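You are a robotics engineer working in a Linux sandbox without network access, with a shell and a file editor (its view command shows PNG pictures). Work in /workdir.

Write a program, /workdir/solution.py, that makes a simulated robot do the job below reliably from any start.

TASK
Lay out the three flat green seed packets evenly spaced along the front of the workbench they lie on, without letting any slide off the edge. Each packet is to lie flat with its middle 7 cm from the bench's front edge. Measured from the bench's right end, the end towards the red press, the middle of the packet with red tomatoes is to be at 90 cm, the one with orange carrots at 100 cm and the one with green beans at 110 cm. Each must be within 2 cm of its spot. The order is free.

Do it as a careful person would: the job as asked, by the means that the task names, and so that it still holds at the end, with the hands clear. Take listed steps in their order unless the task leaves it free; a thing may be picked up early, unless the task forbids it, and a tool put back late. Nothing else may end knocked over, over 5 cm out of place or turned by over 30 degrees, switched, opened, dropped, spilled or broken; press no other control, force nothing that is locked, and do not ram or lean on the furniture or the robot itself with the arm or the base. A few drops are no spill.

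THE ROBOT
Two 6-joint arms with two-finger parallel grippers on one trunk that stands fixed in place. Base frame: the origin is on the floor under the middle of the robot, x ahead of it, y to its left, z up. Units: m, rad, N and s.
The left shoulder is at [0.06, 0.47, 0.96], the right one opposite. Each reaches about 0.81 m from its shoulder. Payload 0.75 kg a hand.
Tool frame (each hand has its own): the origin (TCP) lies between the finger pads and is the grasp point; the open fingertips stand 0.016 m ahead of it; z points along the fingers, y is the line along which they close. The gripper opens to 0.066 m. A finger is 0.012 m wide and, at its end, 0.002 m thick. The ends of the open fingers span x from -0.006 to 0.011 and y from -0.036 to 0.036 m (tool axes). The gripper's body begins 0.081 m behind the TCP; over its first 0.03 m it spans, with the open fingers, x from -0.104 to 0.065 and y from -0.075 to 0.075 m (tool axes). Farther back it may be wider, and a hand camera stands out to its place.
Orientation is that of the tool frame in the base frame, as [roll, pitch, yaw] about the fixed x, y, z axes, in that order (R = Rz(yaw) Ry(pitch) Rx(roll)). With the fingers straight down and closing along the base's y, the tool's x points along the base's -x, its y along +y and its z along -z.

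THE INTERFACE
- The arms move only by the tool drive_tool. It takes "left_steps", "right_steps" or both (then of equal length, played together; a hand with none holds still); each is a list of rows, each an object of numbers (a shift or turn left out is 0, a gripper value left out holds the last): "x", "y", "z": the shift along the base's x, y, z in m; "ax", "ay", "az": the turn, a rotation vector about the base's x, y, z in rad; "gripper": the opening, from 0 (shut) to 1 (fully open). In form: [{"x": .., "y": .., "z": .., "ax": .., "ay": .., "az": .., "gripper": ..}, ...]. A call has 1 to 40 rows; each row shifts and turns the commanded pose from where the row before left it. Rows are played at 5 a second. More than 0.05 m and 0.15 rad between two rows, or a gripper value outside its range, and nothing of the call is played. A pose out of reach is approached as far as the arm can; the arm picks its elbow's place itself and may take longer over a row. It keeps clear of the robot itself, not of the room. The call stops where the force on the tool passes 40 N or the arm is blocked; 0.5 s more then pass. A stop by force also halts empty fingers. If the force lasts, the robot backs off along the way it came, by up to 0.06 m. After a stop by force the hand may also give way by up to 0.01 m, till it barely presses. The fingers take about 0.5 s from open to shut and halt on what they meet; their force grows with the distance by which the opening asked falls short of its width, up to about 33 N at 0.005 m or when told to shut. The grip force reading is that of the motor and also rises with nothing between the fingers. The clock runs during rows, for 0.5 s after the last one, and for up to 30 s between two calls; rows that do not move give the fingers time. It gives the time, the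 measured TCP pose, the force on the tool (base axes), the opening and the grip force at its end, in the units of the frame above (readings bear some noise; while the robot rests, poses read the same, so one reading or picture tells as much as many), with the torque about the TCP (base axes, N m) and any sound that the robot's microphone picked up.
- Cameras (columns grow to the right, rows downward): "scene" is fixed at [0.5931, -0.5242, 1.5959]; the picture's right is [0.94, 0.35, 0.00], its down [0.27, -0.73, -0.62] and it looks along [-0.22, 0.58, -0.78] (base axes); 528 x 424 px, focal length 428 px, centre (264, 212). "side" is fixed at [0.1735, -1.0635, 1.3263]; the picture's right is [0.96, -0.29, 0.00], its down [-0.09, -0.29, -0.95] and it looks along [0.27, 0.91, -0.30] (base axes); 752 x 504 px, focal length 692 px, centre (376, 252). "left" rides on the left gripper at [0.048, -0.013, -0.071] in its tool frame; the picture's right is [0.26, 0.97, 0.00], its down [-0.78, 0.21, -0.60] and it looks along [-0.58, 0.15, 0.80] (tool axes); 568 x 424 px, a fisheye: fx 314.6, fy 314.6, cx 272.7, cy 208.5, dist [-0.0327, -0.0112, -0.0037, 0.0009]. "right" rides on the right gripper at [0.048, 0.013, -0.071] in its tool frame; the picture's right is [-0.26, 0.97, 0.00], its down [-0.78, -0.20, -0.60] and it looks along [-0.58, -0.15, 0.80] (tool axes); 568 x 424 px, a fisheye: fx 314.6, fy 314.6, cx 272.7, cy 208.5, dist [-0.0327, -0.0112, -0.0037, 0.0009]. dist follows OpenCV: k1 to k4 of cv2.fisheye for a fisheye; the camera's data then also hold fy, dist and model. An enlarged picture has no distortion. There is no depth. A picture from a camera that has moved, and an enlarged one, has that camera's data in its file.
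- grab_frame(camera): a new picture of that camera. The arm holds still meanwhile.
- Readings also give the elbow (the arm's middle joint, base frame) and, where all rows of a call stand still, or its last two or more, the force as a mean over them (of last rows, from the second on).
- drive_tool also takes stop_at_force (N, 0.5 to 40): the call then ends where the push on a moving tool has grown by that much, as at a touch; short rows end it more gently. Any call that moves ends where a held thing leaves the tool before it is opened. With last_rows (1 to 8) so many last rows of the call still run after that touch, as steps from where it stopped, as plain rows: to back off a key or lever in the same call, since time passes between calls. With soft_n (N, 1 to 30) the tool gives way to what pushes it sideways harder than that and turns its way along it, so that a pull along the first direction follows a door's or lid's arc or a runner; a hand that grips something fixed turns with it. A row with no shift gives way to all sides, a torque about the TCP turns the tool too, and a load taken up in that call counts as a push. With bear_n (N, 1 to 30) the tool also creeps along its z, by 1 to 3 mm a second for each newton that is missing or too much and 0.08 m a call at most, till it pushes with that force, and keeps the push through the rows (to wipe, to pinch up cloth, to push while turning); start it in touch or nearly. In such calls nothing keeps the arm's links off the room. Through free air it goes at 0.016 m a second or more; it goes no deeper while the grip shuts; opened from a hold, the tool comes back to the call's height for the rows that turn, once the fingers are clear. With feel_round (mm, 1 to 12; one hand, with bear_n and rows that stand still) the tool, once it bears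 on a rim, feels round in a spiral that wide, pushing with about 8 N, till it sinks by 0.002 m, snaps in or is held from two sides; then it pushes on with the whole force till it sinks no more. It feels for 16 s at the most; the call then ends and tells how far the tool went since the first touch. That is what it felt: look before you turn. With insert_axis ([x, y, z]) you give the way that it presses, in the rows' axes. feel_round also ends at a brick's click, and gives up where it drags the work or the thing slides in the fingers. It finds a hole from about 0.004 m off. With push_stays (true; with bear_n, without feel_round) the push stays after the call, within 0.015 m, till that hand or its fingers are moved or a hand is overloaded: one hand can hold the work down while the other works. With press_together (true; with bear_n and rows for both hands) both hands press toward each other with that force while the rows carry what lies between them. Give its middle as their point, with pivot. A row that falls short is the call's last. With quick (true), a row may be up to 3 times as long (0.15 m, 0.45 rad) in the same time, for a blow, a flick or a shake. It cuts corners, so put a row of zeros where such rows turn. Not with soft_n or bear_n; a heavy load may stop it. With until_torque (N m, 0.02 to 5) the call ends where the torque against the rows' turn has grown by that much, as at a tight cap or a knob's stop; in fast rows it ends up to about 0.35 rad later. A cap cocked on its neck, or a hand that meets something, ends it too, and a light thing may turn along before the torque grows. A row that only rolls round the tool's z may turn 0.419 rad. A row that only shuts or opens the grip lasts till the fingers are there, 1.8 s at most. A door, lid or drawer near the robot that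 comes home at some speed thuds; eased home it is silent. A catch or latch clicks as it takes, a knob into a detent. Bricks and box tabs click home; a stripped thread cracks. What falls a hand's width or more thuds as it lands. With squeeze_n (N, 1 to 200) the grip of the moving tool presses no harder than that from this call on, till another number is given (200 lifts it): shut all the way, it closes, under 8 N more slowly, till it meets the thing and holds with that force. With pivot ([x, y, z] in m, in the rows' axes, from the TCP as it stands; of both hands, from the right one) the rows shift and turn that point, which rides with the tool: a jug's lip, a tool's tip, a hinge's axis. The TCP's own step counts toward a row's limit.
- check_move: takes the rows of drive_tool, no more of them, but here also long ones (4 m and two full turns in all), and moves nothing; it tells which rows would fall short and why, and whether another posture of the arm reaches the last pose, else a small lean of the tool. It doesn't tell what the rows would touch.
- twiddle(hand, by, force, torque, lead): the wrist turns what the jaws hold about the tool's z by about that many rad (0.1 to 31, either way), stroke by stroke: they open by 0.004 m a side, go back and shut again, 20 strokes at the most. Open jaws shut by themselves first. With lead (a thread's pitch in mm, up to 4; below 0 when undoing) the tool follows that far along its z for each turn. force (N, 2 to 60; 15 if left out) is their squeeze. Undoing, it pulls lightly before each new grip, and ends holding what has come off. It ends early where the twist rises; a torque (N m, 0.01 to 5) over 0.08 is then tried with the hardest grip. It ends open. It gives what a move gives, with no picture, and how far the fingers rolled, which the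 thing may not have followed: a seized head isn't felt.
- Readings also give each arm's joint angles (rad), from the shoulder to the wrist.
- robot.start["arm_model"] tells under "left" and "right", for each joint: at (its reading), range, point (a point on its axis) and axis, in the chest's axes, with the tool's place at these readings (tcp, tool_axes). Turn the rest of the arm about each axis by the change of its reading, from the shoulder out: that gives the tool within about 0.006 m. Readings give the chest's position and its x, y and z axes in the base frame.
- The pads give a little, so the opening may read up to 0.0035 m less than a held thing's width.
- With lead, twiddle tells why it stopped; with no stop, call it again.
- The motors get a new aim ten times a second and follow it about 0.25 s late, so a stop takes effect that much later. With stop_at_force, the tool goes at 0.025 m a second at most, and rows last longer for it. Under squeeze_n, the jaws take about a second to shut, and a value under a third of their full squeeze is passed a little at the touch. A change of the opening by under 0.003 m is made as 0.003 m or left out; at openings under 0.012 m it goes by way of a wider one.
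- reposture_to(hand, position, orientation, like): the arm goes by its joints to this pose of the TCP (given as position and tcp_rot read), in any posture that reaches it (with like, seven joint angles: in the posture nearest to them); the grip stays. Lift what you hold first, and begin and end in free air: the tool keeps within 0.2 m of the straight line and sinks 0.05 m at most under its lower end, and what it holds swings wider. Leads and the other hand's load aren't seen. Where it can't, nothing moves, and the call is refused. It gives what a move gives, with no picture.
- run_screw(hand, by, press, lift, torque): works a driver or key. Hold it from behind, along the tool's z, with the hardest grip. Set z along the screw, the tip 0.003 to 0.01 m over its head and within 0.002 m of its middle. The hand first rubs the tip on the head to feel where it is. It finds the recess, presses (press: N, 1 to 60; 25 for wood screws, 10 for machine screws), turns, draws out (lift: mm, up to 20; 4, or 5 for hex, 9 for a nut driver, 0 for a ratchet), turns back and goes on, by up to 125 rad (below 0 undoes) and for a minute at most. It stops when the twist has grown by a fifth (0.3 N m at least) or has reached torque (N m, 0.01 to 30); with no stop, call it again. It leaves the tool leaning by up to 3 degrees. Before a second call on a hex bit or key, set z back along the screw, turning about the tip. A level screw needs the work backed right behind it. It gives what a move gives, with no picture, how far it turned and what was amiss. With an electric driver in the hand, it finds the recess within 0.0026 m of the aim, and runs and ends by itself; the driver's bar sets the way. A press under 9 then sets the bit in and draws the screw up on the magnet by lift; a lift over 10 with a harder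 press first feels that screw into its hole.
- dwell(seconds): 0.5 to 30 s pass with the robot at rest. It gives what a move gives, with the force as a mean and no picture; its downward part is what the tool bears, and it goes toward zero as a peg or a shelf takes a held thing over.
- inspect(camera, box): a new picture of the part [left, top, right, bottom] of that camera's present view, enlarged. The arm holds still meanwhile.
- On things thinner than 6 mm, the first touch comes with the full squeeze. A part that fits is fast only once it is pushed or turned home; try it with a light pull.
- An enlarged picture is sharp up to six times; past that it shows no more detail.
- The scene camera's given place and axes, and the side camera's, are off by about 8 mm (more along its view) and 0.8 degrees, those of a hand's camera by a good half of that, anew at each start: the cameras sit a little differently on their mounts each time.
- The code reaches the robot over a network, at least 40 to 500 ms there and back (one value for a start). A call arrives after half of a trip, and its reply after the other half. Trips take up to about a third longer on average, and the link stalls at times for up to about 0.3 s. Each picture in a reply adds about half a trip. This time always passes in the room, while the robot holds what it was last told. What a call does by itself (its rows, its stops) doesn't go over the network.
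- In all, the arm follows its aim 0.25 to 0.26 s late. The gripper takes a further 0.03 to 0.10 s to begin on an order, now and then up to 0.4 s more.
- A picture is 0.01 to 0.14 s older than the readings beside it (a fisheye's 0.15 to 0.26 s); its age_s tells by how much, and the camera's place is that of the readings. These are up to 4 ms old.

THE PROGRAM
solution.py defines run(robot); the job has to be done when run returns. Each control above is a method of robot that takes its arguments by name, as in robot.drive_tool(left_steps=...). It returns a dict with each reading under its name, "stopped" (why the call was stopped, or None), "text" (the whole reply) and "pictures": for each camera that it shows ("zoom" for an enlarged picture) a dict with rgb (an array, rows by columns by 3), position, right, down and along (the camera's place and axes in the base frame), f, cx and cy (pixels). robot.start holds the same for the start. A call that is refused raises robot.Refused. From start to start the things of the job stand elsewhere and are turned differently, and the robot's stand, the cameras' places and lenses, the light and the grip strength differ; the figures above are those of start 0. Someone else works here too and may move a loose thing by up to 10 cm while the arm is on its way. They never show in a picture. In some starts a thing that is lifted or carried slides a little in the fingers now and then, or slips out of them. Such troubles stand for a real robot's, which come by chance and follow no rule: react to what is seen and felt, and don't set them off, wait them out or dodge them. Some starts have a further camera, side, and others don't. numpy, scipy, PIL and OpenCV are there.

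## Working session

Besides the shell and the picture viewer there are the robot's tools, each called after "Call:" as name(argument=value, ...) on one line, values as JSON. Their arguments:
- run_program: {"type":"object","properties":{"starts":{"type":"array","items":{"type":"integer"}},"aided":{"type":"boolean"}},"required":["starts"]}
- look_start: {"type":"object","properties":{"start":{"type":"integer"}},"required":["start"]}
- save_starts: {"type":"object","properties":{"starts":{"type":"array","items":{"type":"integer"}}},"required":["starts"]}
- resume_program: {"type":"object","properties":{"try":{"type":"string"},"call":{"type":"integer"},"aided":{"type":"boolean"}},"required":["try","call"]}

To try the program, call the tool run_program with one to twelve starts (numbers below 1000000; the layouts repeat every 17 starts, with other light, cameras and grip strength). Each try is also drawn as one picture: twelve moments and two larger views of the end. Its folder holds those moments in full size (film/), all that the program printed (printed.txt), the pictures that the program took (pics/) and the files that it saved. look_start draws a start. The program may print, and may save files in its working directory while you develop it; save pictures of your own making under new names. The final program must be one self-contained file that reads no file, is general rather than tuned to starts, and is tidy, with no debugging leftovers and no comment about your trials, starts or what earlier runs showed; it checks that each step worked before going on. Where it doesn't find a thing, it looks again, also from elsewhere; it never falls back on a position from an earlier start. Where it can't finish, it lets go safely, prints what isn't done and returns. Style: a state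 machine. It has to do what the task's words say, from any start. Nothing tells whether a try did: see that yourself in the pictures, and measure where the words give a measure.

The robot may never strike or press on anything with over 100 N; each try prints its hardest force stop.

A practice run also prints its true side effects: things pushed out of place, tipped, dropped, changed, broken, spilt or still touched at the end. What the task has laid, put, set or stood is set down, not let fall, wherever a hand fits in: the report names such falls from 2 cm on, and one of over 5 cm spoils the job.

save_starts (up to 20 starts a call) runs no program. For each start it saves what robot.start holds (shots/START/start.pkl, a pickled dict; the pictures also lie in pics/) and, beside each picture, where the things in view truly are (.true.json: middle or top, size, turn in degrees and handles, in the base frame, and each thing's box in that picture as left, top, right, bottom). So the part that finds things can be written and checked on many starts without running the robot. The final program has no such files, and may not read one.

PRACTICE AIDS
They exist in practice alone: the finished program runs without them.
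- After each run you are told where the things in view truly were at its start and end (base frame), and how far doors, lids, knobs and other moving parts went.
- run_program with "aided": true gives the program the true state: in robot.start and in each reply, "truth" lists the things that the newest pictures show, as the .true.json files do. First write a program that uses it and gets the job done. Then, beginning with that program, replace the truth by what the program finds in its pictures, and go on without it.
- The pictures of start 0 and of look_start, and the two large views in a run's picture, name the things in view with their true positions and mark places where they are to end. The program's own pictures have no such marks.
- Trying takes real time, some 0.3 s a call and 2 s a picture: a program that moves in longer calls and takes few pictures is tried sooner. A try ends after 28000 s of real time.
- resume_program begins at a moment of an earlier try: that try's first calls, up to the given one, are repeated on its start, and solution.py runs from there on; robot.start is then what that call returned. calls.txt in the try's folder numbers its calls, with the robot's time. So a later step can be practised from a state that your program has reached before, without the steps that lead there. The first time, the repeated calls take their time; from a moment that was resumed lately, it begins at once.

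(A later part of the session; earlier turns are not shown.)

```bash
cd /workdir && wc -l dev/main.py && sed -n 1,330p dev/main.py
```

```text
825 dev/main.py
"""Slides three seed packets to their spots along the front of a workbench.

The hand cameras first survey the bench; the same fit tells how far the arms truly lie from
their readings. Then one packet at a time is found, pressed with the shut fingertips, slid
and looked at again, until all are seen on their spots.
"""

import itertools
from collections import namedtuple

import cv2
import numpy as np
from scipy.linalg import block_diag
from scipy.optimize import least_squares
from scipy.spatial.transform import Rotation

# The spots, in the bench's axes: from the front edge, from the right end.
SPOTS = {"tomatoes": np.array([0.07, 0.90]),
         "carrots": np.array([0.07, 1.00]),
         "beans": np.array([0.07, 1.10])}
ALLOWED_MISS = 0.02
AIMED_MISS = 0.006

# A packet in its own axes: x runs from the green field towards the white label.
PACKET_HALF = np.array([0.0575, 0.040])
PACKET_THICKNESS = 0.002
FIELD_MIDDLE = np.array([-0.0163, 0.0])
FIELD_HALF = np.array([0.0392, 0.038])

# How far an arm may differ from its readings: joint zeros, foot, camera mount.
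FLAW_DOUBT = np.array([0.011, 0.005, 0.0, 0.006, 0.035, 0.025, 0.037] + [0.003] * 6 + [0.0045] * 3 + [0.005] * 3)
POSE_DOUBT = np.array([0.001] * 3 + [0.003] * 3)
RAY_DOUBT = 0.002

GRAIN_PIXEL = 0.00125
GRAIN_PATCH = np.array([28, 48])

FINGERTIP = np.array([0.0, 0.0, 0.017])
LEAN = 0.72  # of the pressing hand; leaning much more, the fingertip loses its grip on paper
EASY_REACH, FULL_REACH = 0.565, 0.59  # of the wrist from the shoulder, seen from above
NEAREST_TOUCH = 0.035  # from the front edge; pressed beyond the edge, a packet tips off
OPEN_DEPTH = 0.10  # machines overhang the bench farther back
DEEPEST_TOUCH = 0.165
INSETS = (0.014, 0.022, 0.008)  # least distances of the fingertip from a packet's rim, tried in turn
PRESS_DEPTH = 0.010  # the soft arm presses with some newtons when told to go this much lower
OPEN, SHUT = 1.0, 0.0

MOST_SLIDES = 8  # for each packet
MOST_TROUBLES = 8

Pose = namedtuple("Pose", "place axes")
Ties = namedtuple("Ties", "a b rays_a rays_b")
Packet = namedtuple("Packet", "kind middle turn doubt")
Slide = namedtuple("Slide", "packet arm offset way axes")


class Trouble(Exception):
    """A step did not go as meant."""


# Geometry

def turned(vector):
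    return Rotation.from_rotvec(vector).as_matrix()


def turned_flat(angle):
    return np.array([[np.cos(angle), -np.sin(angle)], [np.sin(angle), np.cos(angle)]])


def unit(vectors):
    return vectors / np.linalg.norm(vectors, axis=-1, keepdims=True)


def moved(pose, step):
    """A pose after a step: a shift and a rotation vector, in the base's axes."""
    return Pose(pose.place + step[:3], turned(step[3:]) @ pose.axes)


def step_between(pose, goal):
    return np.r_[goal.place - pose.place, Rotation.from_matrix(goal.axes @ pose.axes.T).as_rotvec()]


def camera_pose(picture):
    axes = np.array([picture["right"], picture["down"], picture["along"]]).T
    return Pose(np.array(picture["position"], float), Rotation.from_matrix(axes).as_matrix())


def on_level(pose, rays, height):
    """Where a camera's rays meet a level plane."""
    directions = rays @ pose.axes.T
    return pose.place + directions * ((height - pose.place[2]) / directions[:, 2:])


class Bench:
    """The bench's axes: x from the front edge inwards, y from the right end, z from the top."""

    def __init__(self, origin, yaw=0.0, thickness=0.04):
        self.origin, self.yaw, self.thickness = np.array(origin, float), yaw, thickness
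        self.axes = turned([0, 0, yaw])

    def to_base(self, places, height=0.0):
        places = np.asarray(places, float)
        return places @ self.axes[:, :2].T + self.origin + [0, 0, height]

    def from_base(self, points):
        return (points - self.origin) @ self.axes


# Pictures

class View:
    """A hand camera's picture, with the pose that was read and the error that is worked out."""

    def __init__(self, arm, picture):
        self.arm = arm
        self.rgb = np.asarray(picture["rgb"], np.float32)
        self.focal = np.array([picture["f"], picture["fy"]])
        self.centre = np.array([picture["cx"], picture["cy"]])
        self.dist = np.asarray(picture["dist"])
        self.read = camera_pose(picture)
        self.effects = arm.flaw_effects(self.read, on_camera=True)
        self.error = self.effects @ arm.flaws
        self.front = self.end = np.zeros((0, 3))

    @property
    def pose(self):
        return moved(self.read, self.error)

    def rays_to(self, points):
        """Directions, in the camera's axes, to points of the base frame."""
        place, axes = self.pose
        return unit((points - place) @ axes)

    def sample(self, points):
        """The colours at a grid of points of the base frame, and which of them the picture shows."""
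        rays = self.rays_to(points)
        off_axis = np.hypot(rays[..., 0], rays[..., 1]) + 1e-12
        angle = np.arctan2(off_axis, rays[..., 2])
        radius = angle * np.polyval([*self.dist[::-1], 1.0], angle**2)
        pixels = rays[..., :2] * (radius / off_axis)[..., None] * self.focal + self.centre
        size = np.array(self.rgb.shape[1::-1])
        seen = (angle < 0.95) & np.all((pixels > 2) & (pixels < size - 3), axis=-1)
        colours = cv2.remap(self.rgb, pixels.astype(np.float32), None, cv2.INTER_LINEAR)
        return colours * seen[..., None], seen


class TopView:
    """A view as seen from straight above: rows run along the bench's x, columns along its y."""

    def __init__(self, view, bench, depths, pixel, breadth=0.45):
        self.view, self.bench, self.pixel = view, bench, pixel
        self.eye = bench.from_base(view.pose.place)
        self.first = np.round(np.array([depths[0], self.eye[1] - breadth]) / pixel).astype(int)
        shape = (round((depths[1] - depths[0]) / pixel), round(2 * breadth / pixel))
        self.rgb, self.seen = view.sample(bench.to_base(self.places(np.stack(np.indices(shape), -1))))

    def places(self, cells):
        return (cells + self.first) * self.pixel

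    def rays(self, cells):
        return self.view.rays_to(self.bench.to_base(self.places(cells)))


# The bench's board

def disc(radius):
    return cv2.getStructuringElement(cv2.MORPH_ELLIPSE, (2 * radius + 1,) * 2)


def bare_wood(top):
    """The large stretches of bare wood in a top view."""
    red, green, blue = np.moveaxis(cv2.GaussianBlur(top.rgb, (0, 0), 1.0), -1, 0)
    warmth = red - blue
    wood = (red > 70) & (warmth > 24) & (green - blue > 0.4 * warmth) & (green < red + 4)
    wood = cv2.morphologyEx(wood.astype(np.uint8), cv2.MORPH_OPEN, disc(2))
    _, labels, stats, _ = cv2.connectedComponentsWithStats(wood)
    return (labels > 0) & (stats[labels, cv2.CC_STAT_AREA] * top.pixel**2 > 0.003)


def border_cells(wood, seen, red, steepest):
    """Cells on the straight line along which the wood begins, coming down the columns."""
    rows, columns = wood.argmax(0), np.arange(wood.shape[1])
    inside = (rows > 8) & (rows < len(wood) - 8) & seen[rows - 8, columns]
    rows, columns = rows[inside], columns[inside]
    if len(rows) < 24:
        return np.zeros((0, 2))
    near = rows[:, None] + np.arange(-5, 6)
    rise = np.maximum(np.diff(red[near, columns[:, None]], axis=1), 0)
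    rise = np.maximum(rise - 0.5 * rise.max(1, keepdims=True), 0) + 1e-9
    rows = (rise * (near[:, 1:] - 0.5)).sum(1) / rise.sum(1)
    best = np.zeros(len(rows), bool)
    for i, j in itertools.combinations(np.linspace(0, len(rows) - 1, 24).astype(int), 2):
        slope = (rows[j] - rows[i]) / (columns[j] - columns[i])
        fits = np.abs(rows[i] + slope * (columns - columns[i]) - rows) < 1.5
        if abs(slope) < steepest and fits.sum() > best.sum():
            best = fits
    return np.stack([rows, columns], -1)[best]


def thinned(cells, count):
    return np.array([part.mean(0) for part in np.array_split(cells, count)])


def find_front(view, bench, depths):
    """Rays to the lower edge of the board's front."""
    top = TopView(view, bench, depths, 0.0015)
    cells = border_cells(bare_wood(top), top.seen, top.rgb[..., 0], 0.35)
    if len(cells) * top.pixel < 0.15:
        return np.zeros((0, 3))
    return top.rays(thinned(cells, 12))


def find_end(view, bench):
    """Rays to the board's right end, if it lies near by and to the right of the camera."""
    top = TopView(view, bench, (0.0, 0.16), 0.0015, 0.4)
    cells = border_cells(bare_wood(top).T, top.seen.T, top.rgb[..., 0].T, 0.2)[:, ::-1]
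    if len(cells) * top.pixel < 0.06:
        return np.zeros((0, 3))
    places = top.places(cells)
    if places[:, 0].min() > 0.04 or places[:, 1].mean() > top.eye[1] - 0.02:
        return np.zeros((0, 3))
    return top.rays(thinned(cells, 6))


class Grain(TopView):
    """A top view of the fine pattern of the bare wood."""

    def __init__(self, view, bench):
        super().__init__(view, bench, (0.012, 0.30), GRAIN_PIXEL)
        self.bare = cv2.erode(bare_wood(self).astype(np.float32), disc(4))
        shade = np.log(self.rgb[..., 1] + self.rgb[..., 2] + 30) * self.bare
        fine, coarse = (cv2.GaussianBlur(shade, (0, 0), sigma) / (cv2.GaussianBlur(self.bare, (0, 0), sigma) + 1e-6)
                        for sigma in (1.1, 4.5))
        self.pattern = (fine - coarse) * self.bare


def cut(image, corner, extent):
    return image[corner[0]:corner[0] + extent[0], corner[1]:corner[1] + extent[1]]


def peak_offset(scores):
    """Where the top of a 3 x 3 patch of scores lies, from its middle."""
    slope = np.array([scores[2, 1] - scores[0, 1], scores[1, 2] - scores[1, 0]]) / 2
    cross = (scores[2, 2] + scores[0, 0] - scores[2, 0] - scores[0, 2]) / 4
    bend = np.array([[scores[2, 1] + scores[0, 1] - 2 * scores[1, 1], cross],
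                     [cross, scores[1, 2] + scores[1, 0] - 2 * scores[1, 1]]])
    return np.clip(-np.linalg.lstsq(bend, slope, rcond=None)[0], -1, 1)


def tie(a, b, search):
    """Spots of grain that two top views share, sought up to `search` (x, y) apart."""
    size = GRAIN_PATCH
    margin = np.round(np.array(search) / GRAIN_PIXEL).astype(int)
    extent = size + 2 * margin
    pattern, bare = (np.pad(image, np.column_stack([size + margin] * 2)) for image in (b.pattern, b.bare))
    pairs = []
    for corner in itertools.product(*(range(0, n - s, s * 2 // 3) for n, s in zip(a.bare.shape, size))):
        window = corner + a.first - b.first + size
        if window.min() < 0 or np.any(window + extent > pattern.shape):
            continue
        if cut(a.bare, corner, size).mean() < 0.95 or cut(bare, window, extent).sum() < size.prod():
            continue
        scores = cv2.matchTemplate(cut(pattern, window, extent) + 1e-4, cut(a.pattern, corner, size),
                                   cv2.TM_CCORR_NORMED)
        peak = np.array(np.unravel_index(scores.argmax(), scores.shape))
        at_rim = peak.min() == 0 or np.any(peak == 2 * margin)
        if scores.max() > 0.55 and not at_rim and cut(bare, window + peak, size).mean() > 0.95:
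            pairs.append([corner, window + peak + peak_offset(cut(scores, peak - 1, (3, 3))) - margin - size])
    if len(pairs) < 8:
        return None
    cells_a, cells_b = (np.array(pairs) + (size - 1) / 2).transpose(1, 0, 2).copy()
    warp, agree = cv2.estimateAffine2D(cells_a, cells_b, ransacReprojThreshold=3.0)
    if warp is None or agree.sum() < 8 or np.abs(warp[:, :2] - np.eye(2)).max() > 0.25:
        return None
    agree = agree.ravel() > 0
    return Ties(a.view, b.view, a.rays(cells_a[agree]), b.rays(cells_b[agree]))


def all_ties(pairs, search):
    found = (tie(a, b, search) for a, b in pairs if abs(a.eye[1] - b.eye[1]) < 0.48)
    return [ties for ties in found if ties]


# Fitting the views to the bench

def edge_misses(view, pose, bench):
    """By what angles the rays of a view miss the board's lower front edge and its bevelled end."""
    parts = []
    for rays, height, axis in ((view.front, -bench.thickness, 1), (view.end, -0.004, 0)):
        normal = unit(np.cross(bench.to_base([0, 0], height) - pose.place, bench.axes[:, axis]))
        parts.append(rays @ pose.axes.T @ normal)
    return np.concatenate(parts)


def tie_misses(ties, pose_a, pose_b, bench):
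    """By what angles the spots seen in one view miss where the other sees them."""
    sights = ((pose_a, ties.rays_a), (pose_b, ties.rays_b))
    spots = np.mean([on_level(pose, rays, bench.origin[2]) for pose, rays in sights], axis=0)
    misses = [unit(spots - pose.place) - rays @ pose.axes.T for pose, rays in sights]
    return (np.array(misses) * [1.0, 0.5, 1.0]).ravel()


def picture_misses(poses, ties, bench, robust):
    """All misses of edges and grain, weighted; if robust, so that outliers count little."""
    misses = [edge_misses(view, pose, bench) for view, pose in poses.items()]
    misses += [tie_misses(t, poses.get(t.a, t.a.pose), poses.get(t.b, t.b.pose), bench) for t in ties]
    misses = np.concatenate(misses) / RAY_DOUBT
    return 2 * np.sign(misses) * np.sqrt(2 * np.log1p(misses**2 / 2)) if robust else misses


def adjust(views, ties, bench, robust=True):
    """The bench for which edges, grain and readings agree best; sets the views' errors and the arms' flaws."""
    arms = list(dict.fromkeys(view.arm for view in views))
    spread = np.block([[view.effects * FLAW_DOUBT * (view.arm is arm) for arm in arms] for view in views])
    covariance = spread @ spread.T + np.diag(np.tile(POSE_DOUBT**2, len(views)))
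    weights = np.linalg.inv(np.linalg.cholesky(covariance))
    begin = np.r_[bench.origin, bench.yaw, bench.thickness, np.ravel([view.error for view in views])]

    def misses(x):
        poses = {view: moved(view.read, error) for view, error in zip(views, x[5:].reshape(-1, 6))}
        return np.r_[picture_misses(poses, ties, Bench(x[:3], x[3], x[4]), robust),
                     weights @ x[5:], (x[:5] - begin[:5]) / [0.2, 0.5, 0.1, 0.3, 0.02]]

    x = least_squares(misses, begin, x_scale="jac", ftol=1e-5, max_nfev=30).x
    for view, error in zip(views, x[5:].reshape(-1, 6)):
        view.error = error
    for arm, flaws in zip(arms, (spread.T @ np.linalg.solve(covariance, x[5:])).reshape(len(arms), -1)):
        arm.flaws = flaws * FLAW_DOUBT
    return Bench(x[:3], x[3], x[4])
```

```bash
cd /workdir && sed -n 330,840p dev/main.py
```

```text
    return Bench(x[:3], x[3], x[4])


def settle_on_end(views, bench):
    """The bench with its origin on the end that at least two of the rightmost views agree on."""
    ends = {}
    for view in sorted(views, key=lambda view: view.read.place[1])[:4]:
        rays = find_end(view, bench)
        if len(rays):
            ends[view] = rays, bench.from_base(on_level(view.pose, rays, bench.origin[2]))[:, 1].mean()
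    for _, end in sorted(ends.values(), key=lambda found: found[1]):
        agreeing = {view: rays for view, (rays, other) in ends.items() if abs(other - end) < 0.012}
        if len(agreeing) > 1:
            for view, rays in agreeing.items():
                view.end = rays
            return Bench(bench.to_base([0, end]), bench.yaw, bench.thickness)
    raise Trouble("the bench's right end is not found")


class Chart:
    """The bench as worked out from a row of views that overlap, beginning from a rough guess."""

    def __init__(self, views, guess):
        for view in views:
            view.front = find_front(view, guess, (-0.2, 0.2))
        if sum(len(view.front) > 0 for view in views) < len(views) / 2:
            raise Trouble("the bench's front edge is not found")
        bench = adjust(views, [], guess, robust=False)
        for search in ((0.012, 0.08), (0.006, 0.015)):
            ties = all_ties(itertools.combinations([Grain(view, bench) for view in views], 2), search)
            for view in views:
                view.front = find_front(view, bench, (-0.1, 0.05))
            bench = adjust(views, ties, adjust(views, ties, bench, robust=False))
        row = sorted(views, key=lambda view: view.read.place[1])
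        for count in range(1, len(row)):
            if not any((t.a in row[:count]) != (t.b in row[:count]) for t in ties):
                raise Trouble("the views of the bench do not join up")
        self.bench = adjust(views, ties, settle_on_end(views, bench))
        self.grains = [Grain(view, self.bench) for view in views]

    def locate(self, view):
        """Refine a later view's error by the front edge and by the grain of the charted views."""
        view.front = find_front(view, self.bench, (-0.1, 0.05))
        ties = all_ties(itertools.product([Grain(view, self.bench)], self.grains), (0.008, 0.015))
        begin = view.error

        def misses(error):
            return np.r_[picture_misses({view: moved(view.read, error)}, ties, self.bench, robust=True),
                         (error - begin) / (2 * POSE_DOUBT)]

        view.error = least_squares(misses, begin, x_scale=POSE_DOUBT).x


# The packets

def greenness(rgb):
    red, green, blue = np.moveaxis(rgb, -1, 0)
    return np.clip((green - np.maximum(red, blue) - 4) / (green + 25) * 7, 0, 1)


def field_kernel(turn, pixel):
    """Weights that reward green round the rim of a field and none just outside it."""
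    half = int(0.065 / pixel)
    places = (np.stack(np.indices((2 * half + 1,) * 2), -1) - half) * pixel @ turned_flat(turn)
    outside = (np.abs(places) - FIELD_HALF).max(-1)
    rim, halo = (outside < 0) & (outside > -0.007), (outside > 0.001) & (outside < 0.005)
    return (rim / rim.sum() - halo / halo.sum()).astype(np.float32)


class Field:
    """The place where a view may show a packet's green field."""

    def __init__(self, view, bench, middle, turn):
        self.view, self.bench, self.middle, self.turn = view, bench, middle, turn

    def colours(self, places):
        """The colours at a grid of places in the field's own axes."""
        places = self.middle + places @ turned_flat(self.turn).T
        return self.view.sample(self.bench.to_base(places, PACKET_THICKNESS))[0]

    def fit(self):
        """Move onto the four sides of the green; gives the share of each side that is found there."""
        along = np.linspace(-0.85, 0.85, 18)
        normals = np.repeat([[1, 0], [-1, 0], [0, 1], [0, -1]], len(along), axis=0)
        spots = (normals + np.abs(normals[:, ::-1]) * np.tile(along, 4)[:, None]) * FIELD_HALF
        levers = normals[:, 1] * spots[:, 0] - normals[:, 0] * spots[:, 1]
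        model = np.column_stack([normals, levers, np.abs(normals)])
        for span in (0.010, 0.005, 0.004):
            steps = np.linspace(-span, span, 41)
            rgb = self.colours(spots[:, None] + normals[:, None] * steps[:, None])
            drop = np.maximum(-np.diff(greenness(rgb), axis=1), 0) * (rgb[:, 1:].max(-1) > 70)
            found = drop.sum(1) > 0.4
            misses = (drop * (steps[1:] + steps[:-1]) / 2).sum(1) / (drop.sum(1) + 1e-9)
            weights = found.astype(float)
            for _ in range(6):
                fix = np.linalg.lstsq(np.vstack([model * weights[:, None], np.diag([0, 0, 0, 0.5, 0.5])]),
                                      np.r_[misses * weights, np.zeros(5)], rcond=None)[0]
                left = np.abs(misses - model @ fix)
                weights = found / (1 + (left / 0.001) ** 2)
            self.middle, self.turn = self.middle + turned_flat(self.turn) @ fix[:2], self.turn + fix[2]
        return (found & (left < 0.0015)).reshape(4, -1).mean(1)

    def turn_to_label(self):
        """Turn by right angles till x points to the whitest side; tells if that side stands out."""
        band = np.stack(np.meshgrid(np.linspace(0.044, 0.070, 14), np.linspace(-0.028, 0.028, 29)), -1)
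        sides = np.array([self.colours(band @ turned_flat(quarter * np.pi / 2).T) for quarter in range(4)])
        whiteness = np.percentile(2 * sides.min(-1) - sides.max(-1), 60, axis=(1, 2))
        self.turn += whiteness.argmax() * np.pi / 2
        return whiteness.max() > np.sort(whiteness)[-2] + 40

    def kind(self):
        """Which vegetable the field shows, by its hues."""
        grid = np.stack(np.meshgrid(*np.linspace(-0.8, 0.8, 25) * FIELD_HALF[:, None]), -1)
        hue, saturation, value = np.moveaxis(cv2.cvtColor(self.colours(grid) / 255, cv2.COLOR_RGB2HSV), -1, 0)
        hue = (hue[(saturation > 0.25) & (value > 0.15)] + 60) % 360 - 60
        warm = hue[hue < 55]
        if len(warm) <= 0.15 * len(hue):
            return "beans"
        return "tomatoes" if np.percentile(warm, 20) < 16 else "carrots"


def find_packets(view, bench):
    """The packets that a view shows well, in the bench's axes."""
    top = TopView(view, bench, (-0.10, 0.36), 0.002, 0.5)
    green, turns = greenness(top.rgb), np.radians(np.arange(-40, 50, 10))
    scores = [cv2.filter2D(green, -1, field_kernel(turn, top.pixel)) for turn in turns]
    best, best_turn = np.max(scores, 0), turns[np.argmax(scores, 0)]
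    packets = []
    while best.max() > 0.35:
        row, column = np.unravel_index(best.argmax(), best.shape)
        cv2.circle(best, (int(column), int(row)), round(0.06 / top.pixel), 0, -1)
        field = Field(view, bench, top.places(np.array([row, column])), best_turn[row, column])
        shares = field.fit()
        if shares.mean() > 0.6 and shares.min() > 0.15 and field.turn_to_label():
            middle = field.middle - turned_flat(field.turn) @ FIELD_MIDDLE
            doubt = np.linalg.norm(np.r_[middle, 0] - top.eye) ** 2 / top.eye[2] / shares.mean()
            packets.append(Packet(field.kind(), middle, field.turn, doubt))
    return packets


def still_there(packet, view, bench):
    """Whether a close view shows two adjoining sides of a packet's field about where they should be."""
    expected = packet.middle + turned_flat(packet.turn) @ FIELD_MIDDLE
    for shift in itertools.product((0.0, -0.01, 0.01), repeat=2):
        field = Field(view, bench, expected + shift, packet.turn)
        shares = field.fit().reshape(2, 2)
        if shares.max(1).min() > 0.35 and np.linalg.norm(field.middle - expected) < 0.02:
            return True
    return False


def outline(packet, middle):
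    corners = np.array([[1, 1], [-1, 1], [-1, -1], [1, -1]]) * PACKET_HALF
    return (middle + corners @ turned_flat(packet.turn).T).astype(np.float32)


def miss(packet):
    return np.linalg.norm(packet.middle - SPOTS[packet.kind])


def ways_to_spot(packet):
    """Two ways for a packet's middle, each with a slanting and a straight leg; the first keeps to the front."""
    spot = SPOTS[packet.kind]
    across, along = spot - packet.middle
    slant = np.array([across, np.clip(along, -abs(across), abs(across))])
    return [np.array([packet.middle, bend, spot]) for bend in (packet.middle + slant, spot - slant)]


def overlap(packet, way, others):
    """The area of the other packets that a packet would sweep over along a way."""
    area = 0.0
    for begin, end in zip(way, way[1:]):
        swept = cv2.convexHull(np.vstack([outline(packet, begin), outline(packet, end)]))
        area += sum(cv2.intersectConvexConvex(swept, outline(other, other.middle))[0] for other in others)
    return area


def touch_offset(packet, side, inset):
    """Where to press, from the packet's middle: towards the bench's front, yet over the board,
    and a little to the given side, where the hand's camera is."""
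    depth = np.clip(packet.middle[0] - 0.03, NEAREST_TOUCH, OPEN_DEPTH)
    wish = np.array([depth - packet.middle[0], 0.015 * side])
    axes, room = turned_flat(packet.turn), PACKET_HALF - inset
    return axes @ np.clip(wish @ axes, -room, room)


# The arms

class Arm:
    """One arm: its readings and its estimated flaws."""

    def __init__(self, robot, hand):
        self.robot, self.hand = robot, hand
        self.side = 1 if hand == "left" else -1
        self.model = robot.start["arm_model"][hand]
        self.hand_length = np.linalg.norm(np.subtract(self.model["tcp"], self.model["point"][5]))
        self.flaws = np.zeros(len(FLAW_DOUBT))
        self.take_readings(robot.start)
        self.held_up = 0.0  # by how much the hand has stayed above where it was told, summed over its moves
        camera = camera_pose(robot.start["pictures"][hand])
        self.mount = Pose((camera.place - self.read.place) @ self.read.axes, self.read.axes.T @ camera.axes)

    def take_readings(self, reply):
        self.read = Pose(np.array(reply[f"{self.hand}_position"]),
                         Rotation.from_euler("xyz", reply[f"{self.hand}_tcp_rot"]).as_matrix())
        link = Pose(np.array(reply["chest position"]), np.array(reply["chest axes"]).T)
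        changes = np.subtract(reply[f"{self.hand}_joint angles"], self.model["at"])
        self.joints = []
        for point, axis, change in zip(self.model["point"], self.model["axis"], changes):
            point, axis = link.place + link.axes @ point, link.axes @ axis
            self.joints.append((point, axis))
            link = Pose(point + turned(axis * change) @ (link.place - point), turned(axis * change) @ link.axes)
        self.shoulder, self.shoulder_axis = self.joints[1]

    def flaw_effects(self, pose, on_camera=False):
        """The step that a unit of each flaw gives to a pose that rides on the hand."""
        hinges = self.joints + [(self.shoulder, axis) for axis in np.eye(3)]
        turns = np.array([np.r_[np.cross(axis, pose.place - point), axis] for point, axis in hinges]).T
        return np.hstack([turns, np.eye(6, 3), block_diag(pose.axes, pose.axes) * on_camera])

    @property
    def error(self):
        return self.flaw_effects(self.read) @ self.flaws

    @property
    def fingertip(self):
        place, axes = moved(self.read, self.error)
        return place + axes @ FINGERTIP

    def drive(self, step, pace=0.04, grip=None, rest=1):
        """Shift and turn the hand by a step, in rows no longer than `pace`, and come to rest."""
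        aim = self.read.place + step[:3]
        count = int(max(np.linalg.norm(step[:3]) / pace, np.linalg.norm(step[3:]) / 0.12)) + 1
        row = dict(zip(("x", "y", "z", "ax", "ay", "az"), map(float, step / count)))
        if grip is not None:
            row["gripper"] = grip
        rows = [row] * count + [{"x": 0.0}] * rest
        for first in range(0, len(rows), 40):
            reply = self.robot.drive_tool(**{f"{self.hand}_steps": rows[first:first + 40]})
            self.take_readings(reply)
            if reply["stopped"]:
                raise Trouble(f"the {self.hand} arm was stopped: {reply['stopped']}")
        self.held_up += self.read.place[2] - aim[2]
        if np.linalg.norm(aim - self.read.place) > 0.08:
            raise Trouble(f"the {self.hand} arm fell short of its aim")

    def shift(self, vector, pace):
        self.drive(np.r_[vector, np.zeros(3)], pace)

    def creep_to(self, point):
        """Make up, sideways, for the little that the fingertip rests off a point; gives what is left."""
        for _ in range(3):
            rest = (point - self.fingertip)[:2]
            if 0.002 < np.linalg.norm(rest) < 0.016:
                self.shift([*rest, 0.0], pace=0.005)
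        return np.linalg.norm((point - self.fingertip)[:2])

    def swing(self, rise):
        """Raise or lower the hand by the shoulder alone, so that no other joint slides the fingertip."""
        lever = self.read.place - self.shoulder
        turn = self.shoulder_axis * rise / np.cross(self.shoulder_axis, lever)[2]
        self.drive(np.r_[turned(turn) @ lever - lever, turn])

    def bring(self, goal, **how):
        self.drive(step_between(self.read, moved(goal, -self.error)), **how)

    def bring_fingertip(self, point, axes, **how):
        self.bring(Pose(point - axes @ FINGERTIP, axes), grip=SHUT, **how)

    def bring_camera(self, goal, grip):
        axes = goal.axes @ self.mount.axes.T
        self.bring(Pose(goal.place - axes @ self.mount.place, axes), grip=grip, rest=3)

    def view(self):
        return View(self, self.robot.grab_frame(camera=self.hand)["pictures"][self.hand])

    def pressing_axes(self, points):
        """The tool's axes for sliding through points. Rolled on its side and leaning back, the hand stays
        behind the fingertip; near the shoulder it stands across the arm, so that the wrist is never straight."""
        x, y, _ = (points - self.shoulder).T
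        across = np.interp(np.hypot(x, y), [0.6, 0.7], [0.25, 0.0])
        heading = -self.side * (np.arctan2(-self.side * y, x) - across).min()
        return turned([0, 0, heading]) @ turned([0, np.pi - LEAN, 0]) @ turned([0, 0, self.side * np.pi / 2])

    def stretch(self, points, axes):
        """How far the wrist is from the shoulder with the fingertip at each of the points."""
        wrists = points - axes @ (FINGERTIP + [0, 0, self.hand_length])
        return np.linalg.norm((wrists - self.shoulder)[:, :2], axis=1)


def lookout(bench, along, lean, back=0.22, up=0.28):
    """A camera pose in front of the bench, leaning so far that the fingers hide little of its front strip."""
    axes = np.array([[0, 1, 0], [np.cos(lean), 0, np.sin(lean)], [np.sin(lean), 0, -np.cos(lean)]]).T
    return Pose(bench.to_base([-back, along], up), bench.axes @ axes)


# The job

class Job:
    """The state machine: each state does its step, checks it and returns the next state."""

    def __init__(self, robot):
        self.robot = robot
        self.left, self.right = self.arms = Arm(robot, "left"), Arm(robot, "right")
        self.survey_shifts = [(0.0, 0.0), (0.04, -0.08), (-0.06, 0.08)]
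        self.chart = self.slide = None
        self.packets = {}
        self.begun_at = {kind: [] for kind in SPOTS}  # where a packet lay before each of its slides
        self.troubles = 0

    def run(self):
        state = self.survey
        while state:
            try:
                state = state()
            except (Trouble, self.robot.Refused) as trouble:
                print(f"Trouble: {trouble}.")
                state = self.recover

    @property
    def bench(self):
        return self.chart.bench

    @property
    def gap(self):
        """How far the sliding fingertip is above the packets."""
        return self.bench.from_base(self.slide.arm.fingertip)[2] - PACKET_THICKNESS

    def recover(self):
        """Get the hand off the bench and begin again from a fresh look."""
        self.troubles += 1
        if self.troubles > MOST_TROUBLES + 3:
            return self.report
        if self.slide:
            return self.lift
        if self.chart:
            return self.look
        return self.survey if self.survey_shifts else self.report

    def survey(self):
        """Picture the bench from its right end to beyond the spots, and chart it."""
        forward, sideways = self.survey_shifts.pop(0)
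        guess = Bench([0.5 + forward, sideways, self.left.shoulder[2] - 0.1])
        views = []
        for arm, stops in ((self.left, (0.45,)), (self.right, (-0.05, -0.25, -0.45, -0.62, -0.78, -0.9)),
                           (self.left, (0.07, 0.25))):
            for along in stops:
                arm.bring_camera(lookout(guess, along, 1.08), OPEN)
                views.append(arm.view())
        self.chart = Chart(views, guess)
        return self.refine

    def refine(self):
        """Add nearer views to the chart, which tell the board's upper edge from its lower one."""
        views = [grain.view for grain in self.chart.grains]
        for arm, along in ((self.right, 0.2), (self.right, 0.8), (self.left, 1.2)):
            arm.bring_camera(lookout(self.bench, along, 0.98, back=0.12, up=0.22), OPEN)
            views.append(arm.view())
        self.chart = Chart(views, self.bench)
        return self.look

    def watch(self, arm, distance):
        """Note the packets that a hand sees from this far to its side of the middle spot."""
        arm.bring_camera(lookout(self.bench, SPOTS["carrots"][1] + arm.side * distance, 1.18), SHUT)
        view = arm.view()
        self.chart.locate(view)
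        for packet in find_packets(view, self.bench):
            if packet.kind not in self.packets or packet.doubt < self.packets[packet.kind].doubt:
                self.packets[packet.kind] = packet

    def look(self):
        """With both hands clear of the bench, see where the packets lie now."""
        self.packets = {}
        for arm in self.arms:
            self.watch(arm, 0.17)
        return self.plan if len(self.packets) == len(SPOTS) else self.search

    def search(self):
        """Look from other places for the packets that were not seen."""
        for distance, arm in itertools.product((0.3, 0.45, 0.08), self.arms):
            if len(self.packets) < len(SPOTS):
                self.watch(arm, distance)
                if distance < 0.17:
                    self.watch(arm, 0.17)
        return self.plan

    def possible_slides(self, packet):
        """Each arm's slides of a packet towards its spot, as far as it safely reaches, with what they cost."""
        others = [other for other in self.packets.values() if other is not packet]
        in_vain = sum(np.linalg.norm(place - packet.middle) < 0.003 for place in self.begun_at[packet.kind])
        for arm, (rank, way) in itertools.product(self.arms, enumerate(ways_to_spot(packet))):
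            offset = touch_offset(packet, arm.side, INSETS[in_vain % len(INSETS)])
            places = np.vstack([np.linspace(way[0], way[1], 100), np.linspace(way[1], way[2], 100)])
            points, depths = self.bench.to_base(places + offset), places[:, 0] + offset[0]
            axes = arm.pressing_axes(points)
            stretch = arm.stretch(points, axes)
            if stretch[0] > FULL_REACH or depths[0] > DEEPEST_TOUCH:
                continue
            safe = (stretch <= max(stretch[0], EASY_REACH)) & (depths > min(depths[0], NEAREST_TOUCH) - 0.002)
            last = np.cumprod(safe).sum() - 1
            way = places[[0, min(last, 99), last]]
            left, swept = np.linalg.norm(way[-1] - SPOTS[packet.kind]), overlap(packet, way, others)
            if left < miss(packet) - 0.004 and swept < 0.001:
                yield (round(swept, 4), rank, round(left, 3), stretch.max()), Slide(packet, arm, offset, way, axes)

    def plan(self):
        """Choose the best slide for a packet that is off its spot."""
        choices = []
        for kind, packet in self.packets.items():
            slides = len(self.begun_at[kind])
            if slides < MOST_SLIDES and miss(packet) > (AIMED_MISS if slides < 4 else 2 * AIMED_MISS):
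                choices += self.possible_slides(packet)
        if not choices or self.troubles >= MOST_TROUBLES:
            return self.report
        _, self.slide = min(choices, key=lambda choice: choice[0])
        self.begun_at[self.slide.packet.kind].append(self.slide.packet.middle)
        return self.approach

    def approach(self):
        """Bring the shut fingertip in from the front, low down, till it is just above where it is to press."""
        packet, arm, offset, _, axes = self.slide
        point = self.bench.to_base(packet.middle + offset)
        for back, up, pace in ((0.11, 0.075, 0.04), (0.04, 0.04, 0.015), (0.0, 0.02, 0.008)):
            arm.bring_fingertip(point + [0, 0, up] - back * unit(axes[:, 2] * [1, 1, 0]), axes, pace=pace)
        if arm.creep_to(point) > 0.008:
            raise Trouble("the hand does not get over the packet")
        return self.press

    def press(self):
        """Lower the fingertip till it no longer follows, which is how the touch shows."""
        arm = self.slide.arm
        first_gap, first_held_up = self.gap, arm.held_up
        while self.gap > first_gap - 0.002:
            if arm.held_up > first_held_up + 0.035:
                raise Trouble("the hand does not come down")
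            arm.swing(-0.004)
        by_friction = arm.held_up
        while arm.held_up < by_friction + PRESS_DEPTH:
            if self.gap < -0.02:
                raise Trouble("the fingertip finds nothing to press on")
            arm.swing(-0.004)
        if self.gap > 0.015:
            raise Trouble("the hand is held up above the packet")
        return self.confirm

    def confirm(self):
        """See that the packet is still under the fingertip, now that nobody can move it."""
        packet, arm = self.slide[:2]
        view = arm.view()
        view.error[2] -= self.gap
        if not still_there(packet, view, self.bench):
            raise Trouble(f"the packet with {packet.kind} no longer lies where it was seen")
        return self.drag

    def drag(self):
        """Slide the packet in short stretches, steering by the readings and keeping the push the same."""
        arm = self.slide.arm
        push, goal = arm.held_up, arm.fingertip
        for leg in np.diff(self.bench.to_base(self.slide.way), axis=0):
            count = int(np.ceil(np.linalg.norm(leg) / 0.05))
            for _ in range(count):
                goal = goal + leg / count
                arm.shift([*(goal - arm.fingertip)[:2], arm.held_up - push], pace=0.01)
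                if np.linalg.norm((goal - arm.fingertip)[:2]) > 0.025:
                    raise Trouble("the fingertip is held back")
        arm.creep_to(goal)
        return self.lift

    def lift(self):
        """Come out from under the machines, lift the fingertip off, and draw back only once it is clear."""
        arm = self.slide.arm
        under = self.bench.from_base(arm.fingertip)[0] - OPEN_DEPTH
        if under > 0.003:
            arm.shift(-under * self.bench.axes[:, 0], pace=0.01)
        for rise in (0.045, 0.015, 0.015, 0.015):
            if self.gap < 0.015:
                arm.swing(rise)
        if self.gap < 0.015:
            raise Trouble("the fingertip does not lift")
        arm.shift([0, 0, 0.02] - 0.10 * unit(self.slide.axes[:, 2] * [1, 1, 0]), pace=0.03)
        self.slide = None
        return self.look

    def report(self):
        """Tell how each packet was last seen to lie."""
        for kind in SPOTS:
            packet = self.packets.get(kind)
            if packet is None:
                print(f"Not done: the packet with {kind} was not found.")
            else:
                verdict = "Done" if miss(packet) < ALLOWED_MISS else "Not done"
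                print(f"{verdict}: the packet with {kind} is seen {miss(packet) * 1000:.0f} mm from its spot.")


def run(robot):
    Job(robot).run()
```

```bash
cd /workdir && ls runs | tail -12 && cat runs/017_start104/printed.txt && cat runs/017_start104/trace.txt | head -80; echo ------; cat runs/017_start110/trace.txt | head -80
```

```text
014_start3
014_start30
015_start2
015_start5
016_start5
016_start7
017_start104
017_start106
017_start108
017_start109
017_start110
017_start111
Trouble: the packet with beans no longer lies where it was seen.
Done: the packet with tomatoes is seen 3 mm from its spot.
Done: the packet with carrots is seen 4 mm from its spot.
Done: the packet with beans is seen 1 mm from its spot.
survey calls 1-18 44s [ 482.1 -921.8  857.3] yaw 0.0004 th 0.0373
refine calls 19-24 21s [ 479.4 -922.2  858. ] yaw -0.0001 th 0.0357
look calls 25-28 11s beans [  46.  1256.4] -0 carrots [101.3 911. ] -0 tomatoes [ 82.5 703.3] -0
plan calls 29-28 0s beans left off [-11.  15.] way [  46.  1256.4   70.  1232.4   70.  1100. ]
approach calls 29-31 8s tip [  34.3 1270.4   20. ] up 0 maxF 12
press calls 32-38 8s tip [  34.5 1271.2    4.2] up 13 maxF 24
confirm calls 39-39 1s  peek [0. 0. 0. 0.] [0. 0.]
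recover calls 40-39 0s 
lift calls 40-41 3s 
look calls 42-45 8s beans [  93.9 1211.7] 1 carrots [101.2 911.1] -0 tomatoes [ 82.4 703.3] 0
plan calls 46-45 0s beans left off [-30.  15.] way [  93.9 1211.7   70.  1187.8   70.  1100. ]
approach calls 46-48 7s tip [  64.2 1226.2   19. ] up -0 maxF 14
press calls 49-54 7s tip [  64.8 1226.3    6.3] up 11 maxF 14
confirm calls 55-55 1s  peek [0.1 0.2 1.  0. ] [-1.2  8.1]
drag calls 56-58 7s tip [  40.6 1115.2    6.4] up 11 maxF 17
lift calls 59-60 3s 
look calls 61-64 8s beans [  69.4 1099.3] 0 carrots [101.2 911.1] 0 tomatoes [ 82.2 703.4] 0
plan calls 65-64 0s carrots left off [-30.  15.] way [ 101.2  911.1   70.   942.3   70.  1000. ]
approach calls 65-67 8s tip [ 71.6 925.2  20.4] up -5 maxF 25
press calls 68-73 8s tip [ 72.3 926.7   7.2] up 6 maxF 25
confirm calls 74-74 1s  peek [0.9 0.1 0.9 0.1] [-3.  10.5]
drag calls 75-77 8s tip [  41.  1014.4    6.6] up 7 maxF 22
lift calls 78-79 3s 
look calls 80-83 9s beans [  69.5 1099.3] 0 carrots [  70.1 1003.6] -1 tomatoes [ 82.3 703.3] -0
plan calls 84-83 0s tomatoes right off [-30. -15.] way [ 82.3 703.3  70.  715.6  70.  900. ]
approach calls 84-86 9s tip [ 51.5 690.1  19.9] up 4 maxF 15
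press calls 87-94 11s tip [ 51.9 687.9   0. ] up 17 maxF 20
confirm calls 95-95 1s  peek [0.8 0.2 0.  1. ] [1.2 3.7]
drag calls 96-100 14s tip [ 39.9 884.8   0.1] up 17 maxF 23
lift calls 101-103 5s 
look calls 104-107 8s beans [  69.5 1099.4] 1 carrots [  70.1 1003.7] -1 tomatoes [ 70.5 903.1] 2
plan calls 108-107 0s 
report calls 108-107 0s 
------
survey calls 1-18 38s [ 468.1 -928.5  861.5] yaw -0.0105 th 0.0393
refine calls 19-24 29s [ 465.4 -929.2  860.8] yaw -0.0110 th 0.0352
look calls 25-28 13s beans [  52.  1269.5] -0 carrots [ 53.  903.8] 0 tomatoes [ 72.6 732.6] 0
plan calls 29-28 0s beans left off [-17.  15.] way [  52.  1269.5   70.  1251.4   70.  1100. ]
approach calls 29-31 8s tip [  34.5 1284.6   19.2] up 1 maxF 15
press calls 32-39 11s tip [  34.6 1285.4   -0.7] up 13 maxF 18
confirm calls 40-40 1s  peek [0.6 0.4 1.  0.1] [-4.2 -1.5]
drag calls 41-48 20s tip [  52.9 1112.9   -1.1] up 13 maxF 20
lift calls 49-51 5s 
look calls 52-55 8s beans [  70.3 1097.6] -0 carrots [ 53.  903.8] -0 tomatoes [ 73.1 732.6] -0
plan calls 56-55 0s carrots left off [-18.  15.] way [  53.   903.8   70.   920.8   70.  1000. ]
approach calls 56-59 10s tip [ 36.2 917.8  18.5] up -4 maxF 25
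press calls 60-68 13s tip [ 36.1 919.5  -1.7] up 12 maxF 23
confirm calls 69-69 1s  peek [1.  0.1 0.8 0.1] [-6.7 -1.6]
drag calls 70-72 9s tip [  54.6 1016.6   -1.4] up 12 maxF 22
lift calls 73-75 5s 
look calls 76-79 9s beans [  70.3 1098. ] 0 carrots [  72.6 1005.9] 0 tomatoes [ 72.6 732.7] -0
plan calls 80-79 0s carrots left off [-30.  15.] way [  72.6 1005.9   70.  1003.3   70.  1000. ]
approach calls 80-82 9s tip [  42.6 1019.2   19. ] up -2 maxF 19
press calls 83-91 15s tip [  44.3 1021.6   -1.2] up 14 maxF 19
confirm calls 92-92 1s  peek [1.  0.2 0.8 0.2] [-6.6 -0.8]
drag calls 93-95 6s tip [  41.5 1015.9   -1.2] up 14 maxF 20
lift calls 96-98 5s 
look calls 99-102 9s beans [  70.3 1097.8] 0 carrots [ 68.4 996.9] -0 tomatoes [ 73.  732.8] 0
plan calls 103-102 0s tomatoes right off [-30. -15.] way [ 73.  732.8  70.  735.8  70.  900. ]
approach calls 103-106 10s tip [ 43.1 717.3  19.4] up 2 maxF 14
press calls 107-114 10s tip [ 43.8 716.2   1.5] up 17 maxF 18
confirm calls 115-115 1s  peek [1.  0.1 0.  1. ] [ 5.  -1.4]
drag calls 116-120 14s tip [ 41.7 883.1   2. ] up 16 maxF 19
lift calls 121-123 6s 
look calls 124-127 10s beans [  70.2 1097.7] -0 carrots [ 68.4 996.9] 0 tomatoes [ 70.2 902.7] 1
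plan calls 128-127 0s 
report calls 128-127 0s 
```

```bash
cd /workdir && cat dev/build.py && cat dev/rec.py && OMP_NUM_THREADS=1 timeout 550 python3 dev/margins.py runs/017_* 2>&1 | tail -40
```

```text
import sys
s=open('/workdir/dev/main.py').read()
if 'rec' in sys.argv: s+=open('/workdir/dev/rec.py').read()
open('/workdir/solution.py','w').write(s)


# ---- development recorder
import pickle as _pickle, time as _time
class _Rec:
    def __init__(s, r): s.r=r; s.start=r.start; s.Refused=r.Refused; s.log=[('start',{},r.start)]
    def __getattr__(s, n):
        def f(**k):
            o=getattr(s.r,n)(**k); s.log.append((n,k,o)); return o
        return f
_st=still_there
def still_there(packet, view, bench):
    e=packet.middle + turned_flat(packet.turn) @ FIELD_MIDDLE; f=Field(view,bench,e,packet.turn); Job.peek=(f.fit(),f)
    return _st(packet, view, bench)
def run(robot):
    r=_Rec(robot); job=Job(r); out=open('trace.txt','w'); np.set_printoptions(precision=1,suppress=True,linewidth=200)
    def wrap(name):
        f=getattr(job,name)
        def g():
            t=_time.time(); n=len(r.log)
            try: return f()
            finally:
                s=f'{name} calls {n}-{len(r.log)-1} {_time.time()-t:.0f}s '
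                if name in('survey','refine') and job.chart: s+=f'{job.bench.origin*1e3} yaw {job.bench.yaw:.4f} th {job.bench.thickness:.4f}'
                if name in('look','search'): s+=' '.join(f'{k} {p.middle*1e3} {np.degrees(p.turn):.0f}' for k,p in sorted(job.packets.items()))
                if name=='plan' and job.slide: s+=f'{job.slide.packet.kind} {job.slide.arm.hand} off {job.slide.offset*1e3} way {job.slide.way.ravel()*1e3}'
                if name in('approach','press','drag') and job.slide: s+=f'tip {job.bench.from_base(job.slide.arm.fingertip)*1e3} up {job.slide.arm.held_up*1e3:.0f} maxF {max(np.linalg.norm(o[job.slide.arm.hand+"_ft_force"]) for _,_,o in r.log[n-1:] if "left_position" in o) if len(r.log)>n else 0:.0f}'
                if name=='confirm' and hasattr(job,'peek'):
                    sh,fl=job.peek; p=job.slide.packet; s+=f' peek {sh} {(fl.middle-turned_flat(fl.turn)@FIELD_MIDDLE-p.middle)*1e3}'
                print(s,file=out,flush=True)
        setattr(job,name,g)
    for n in('survey','refine','look','search','plan','approach','confirm','press','drag','lift','recover','report','peer','twist'):
        if hasattr(job,n) and callable(getattr(job,n)): wrap(n)
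    try: job.run()
    finally: _pickle.dump(r.log,open('log.pkl','wb'))
017_start104 17 score 0.66 shmin 0.50 shmean 0.82 let 5.2 ratio 1.28 blu+ 15 hueT 5 hueC 32 warm 0.64 warmB 0.00 | false 5 0.31
017_start106 14 score 0.66 shmin 0.72 shmean 0.86 let 8.3 ratio 1.91 blu+ 22 hueT 6 hueC 28 warm 0.68 warmB 0.00 | false 4 0.29
017_start108 14 score 0.77 shmin 0.72 shmean 0.90 let 11.9 ratio 2.48 blu+ 30 hueT 7 hueC 28 warm 0.69 warmB 0.00 | false 4 0.26
017_start109 14 score 0.70 shmin 0.72 shmean 0.90 let 6.9 ratio 1.55 blu+ 25 hueT 8 hueC 30 warm 0.67 warmB 0.00 | false 4 0.29
017_start110 18 score 0.74 shmin 0.78 shmean 0.92 let 9.7 ratio 2.30 blu+ 18 hueT 8 hueC 31 warm 0.65 warmB 0.00 | false 5 0.31
017_start111 15 score 0.72 shmin 0.78 shmean 0.92 let 10.8 ratio 2.35 blu+ 16 hueT 10 hueC 32 warm 0.63 warmB 0.00 | false 4 0.29
```

```bash
cd /workdir && python3 - <<'E'
import re,ast
s=open('dev/main.py').read()
s=s.replace('"""See that the packet is still under the fingertip, now that nobody can move it."""','"""See that the packet is under the fingertip; someone may have moved it while the hand was on its way."""')
open('dev/main.py','w').write(s)
print(max(len(l) for l in s.splitlines()))
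t=ast.parse(s)
names=[n.name for n in ast.walk(t) if isinstance(n,(ast.FunctionDef,ast.ClassDef))]
for n in t.body:
    if isinstance(n,ast.Assign):
        for g in n.targets:
            names+= [x.id for x in ast.walk(g) if isinstance(x,ast.Name)]
    if isinstance(n,(ast.Import,ast.ImportFrom)): names+=[a.asname or a.name for a in n.names]
for n in set(names):
    if len(re.findall(r'\b'+n+r'\b',s))<2: print('unused',n)
for a in set(re.findall(r'self\.(\w+)',s)):
    if len(re.findall(r'\.'+a+r'\b',s))<2: print('attr once',a)
E
python3 -m pyflakes dev/main.py 2>&1 | head; python3 dev/build.py rec
```

```text
116
attr once refine
attr once search
attr once press
attr once recover
attr once possible_slides
attr once confirm
attr once approach
attr once drag
python3.13: No module named pyflakes
```

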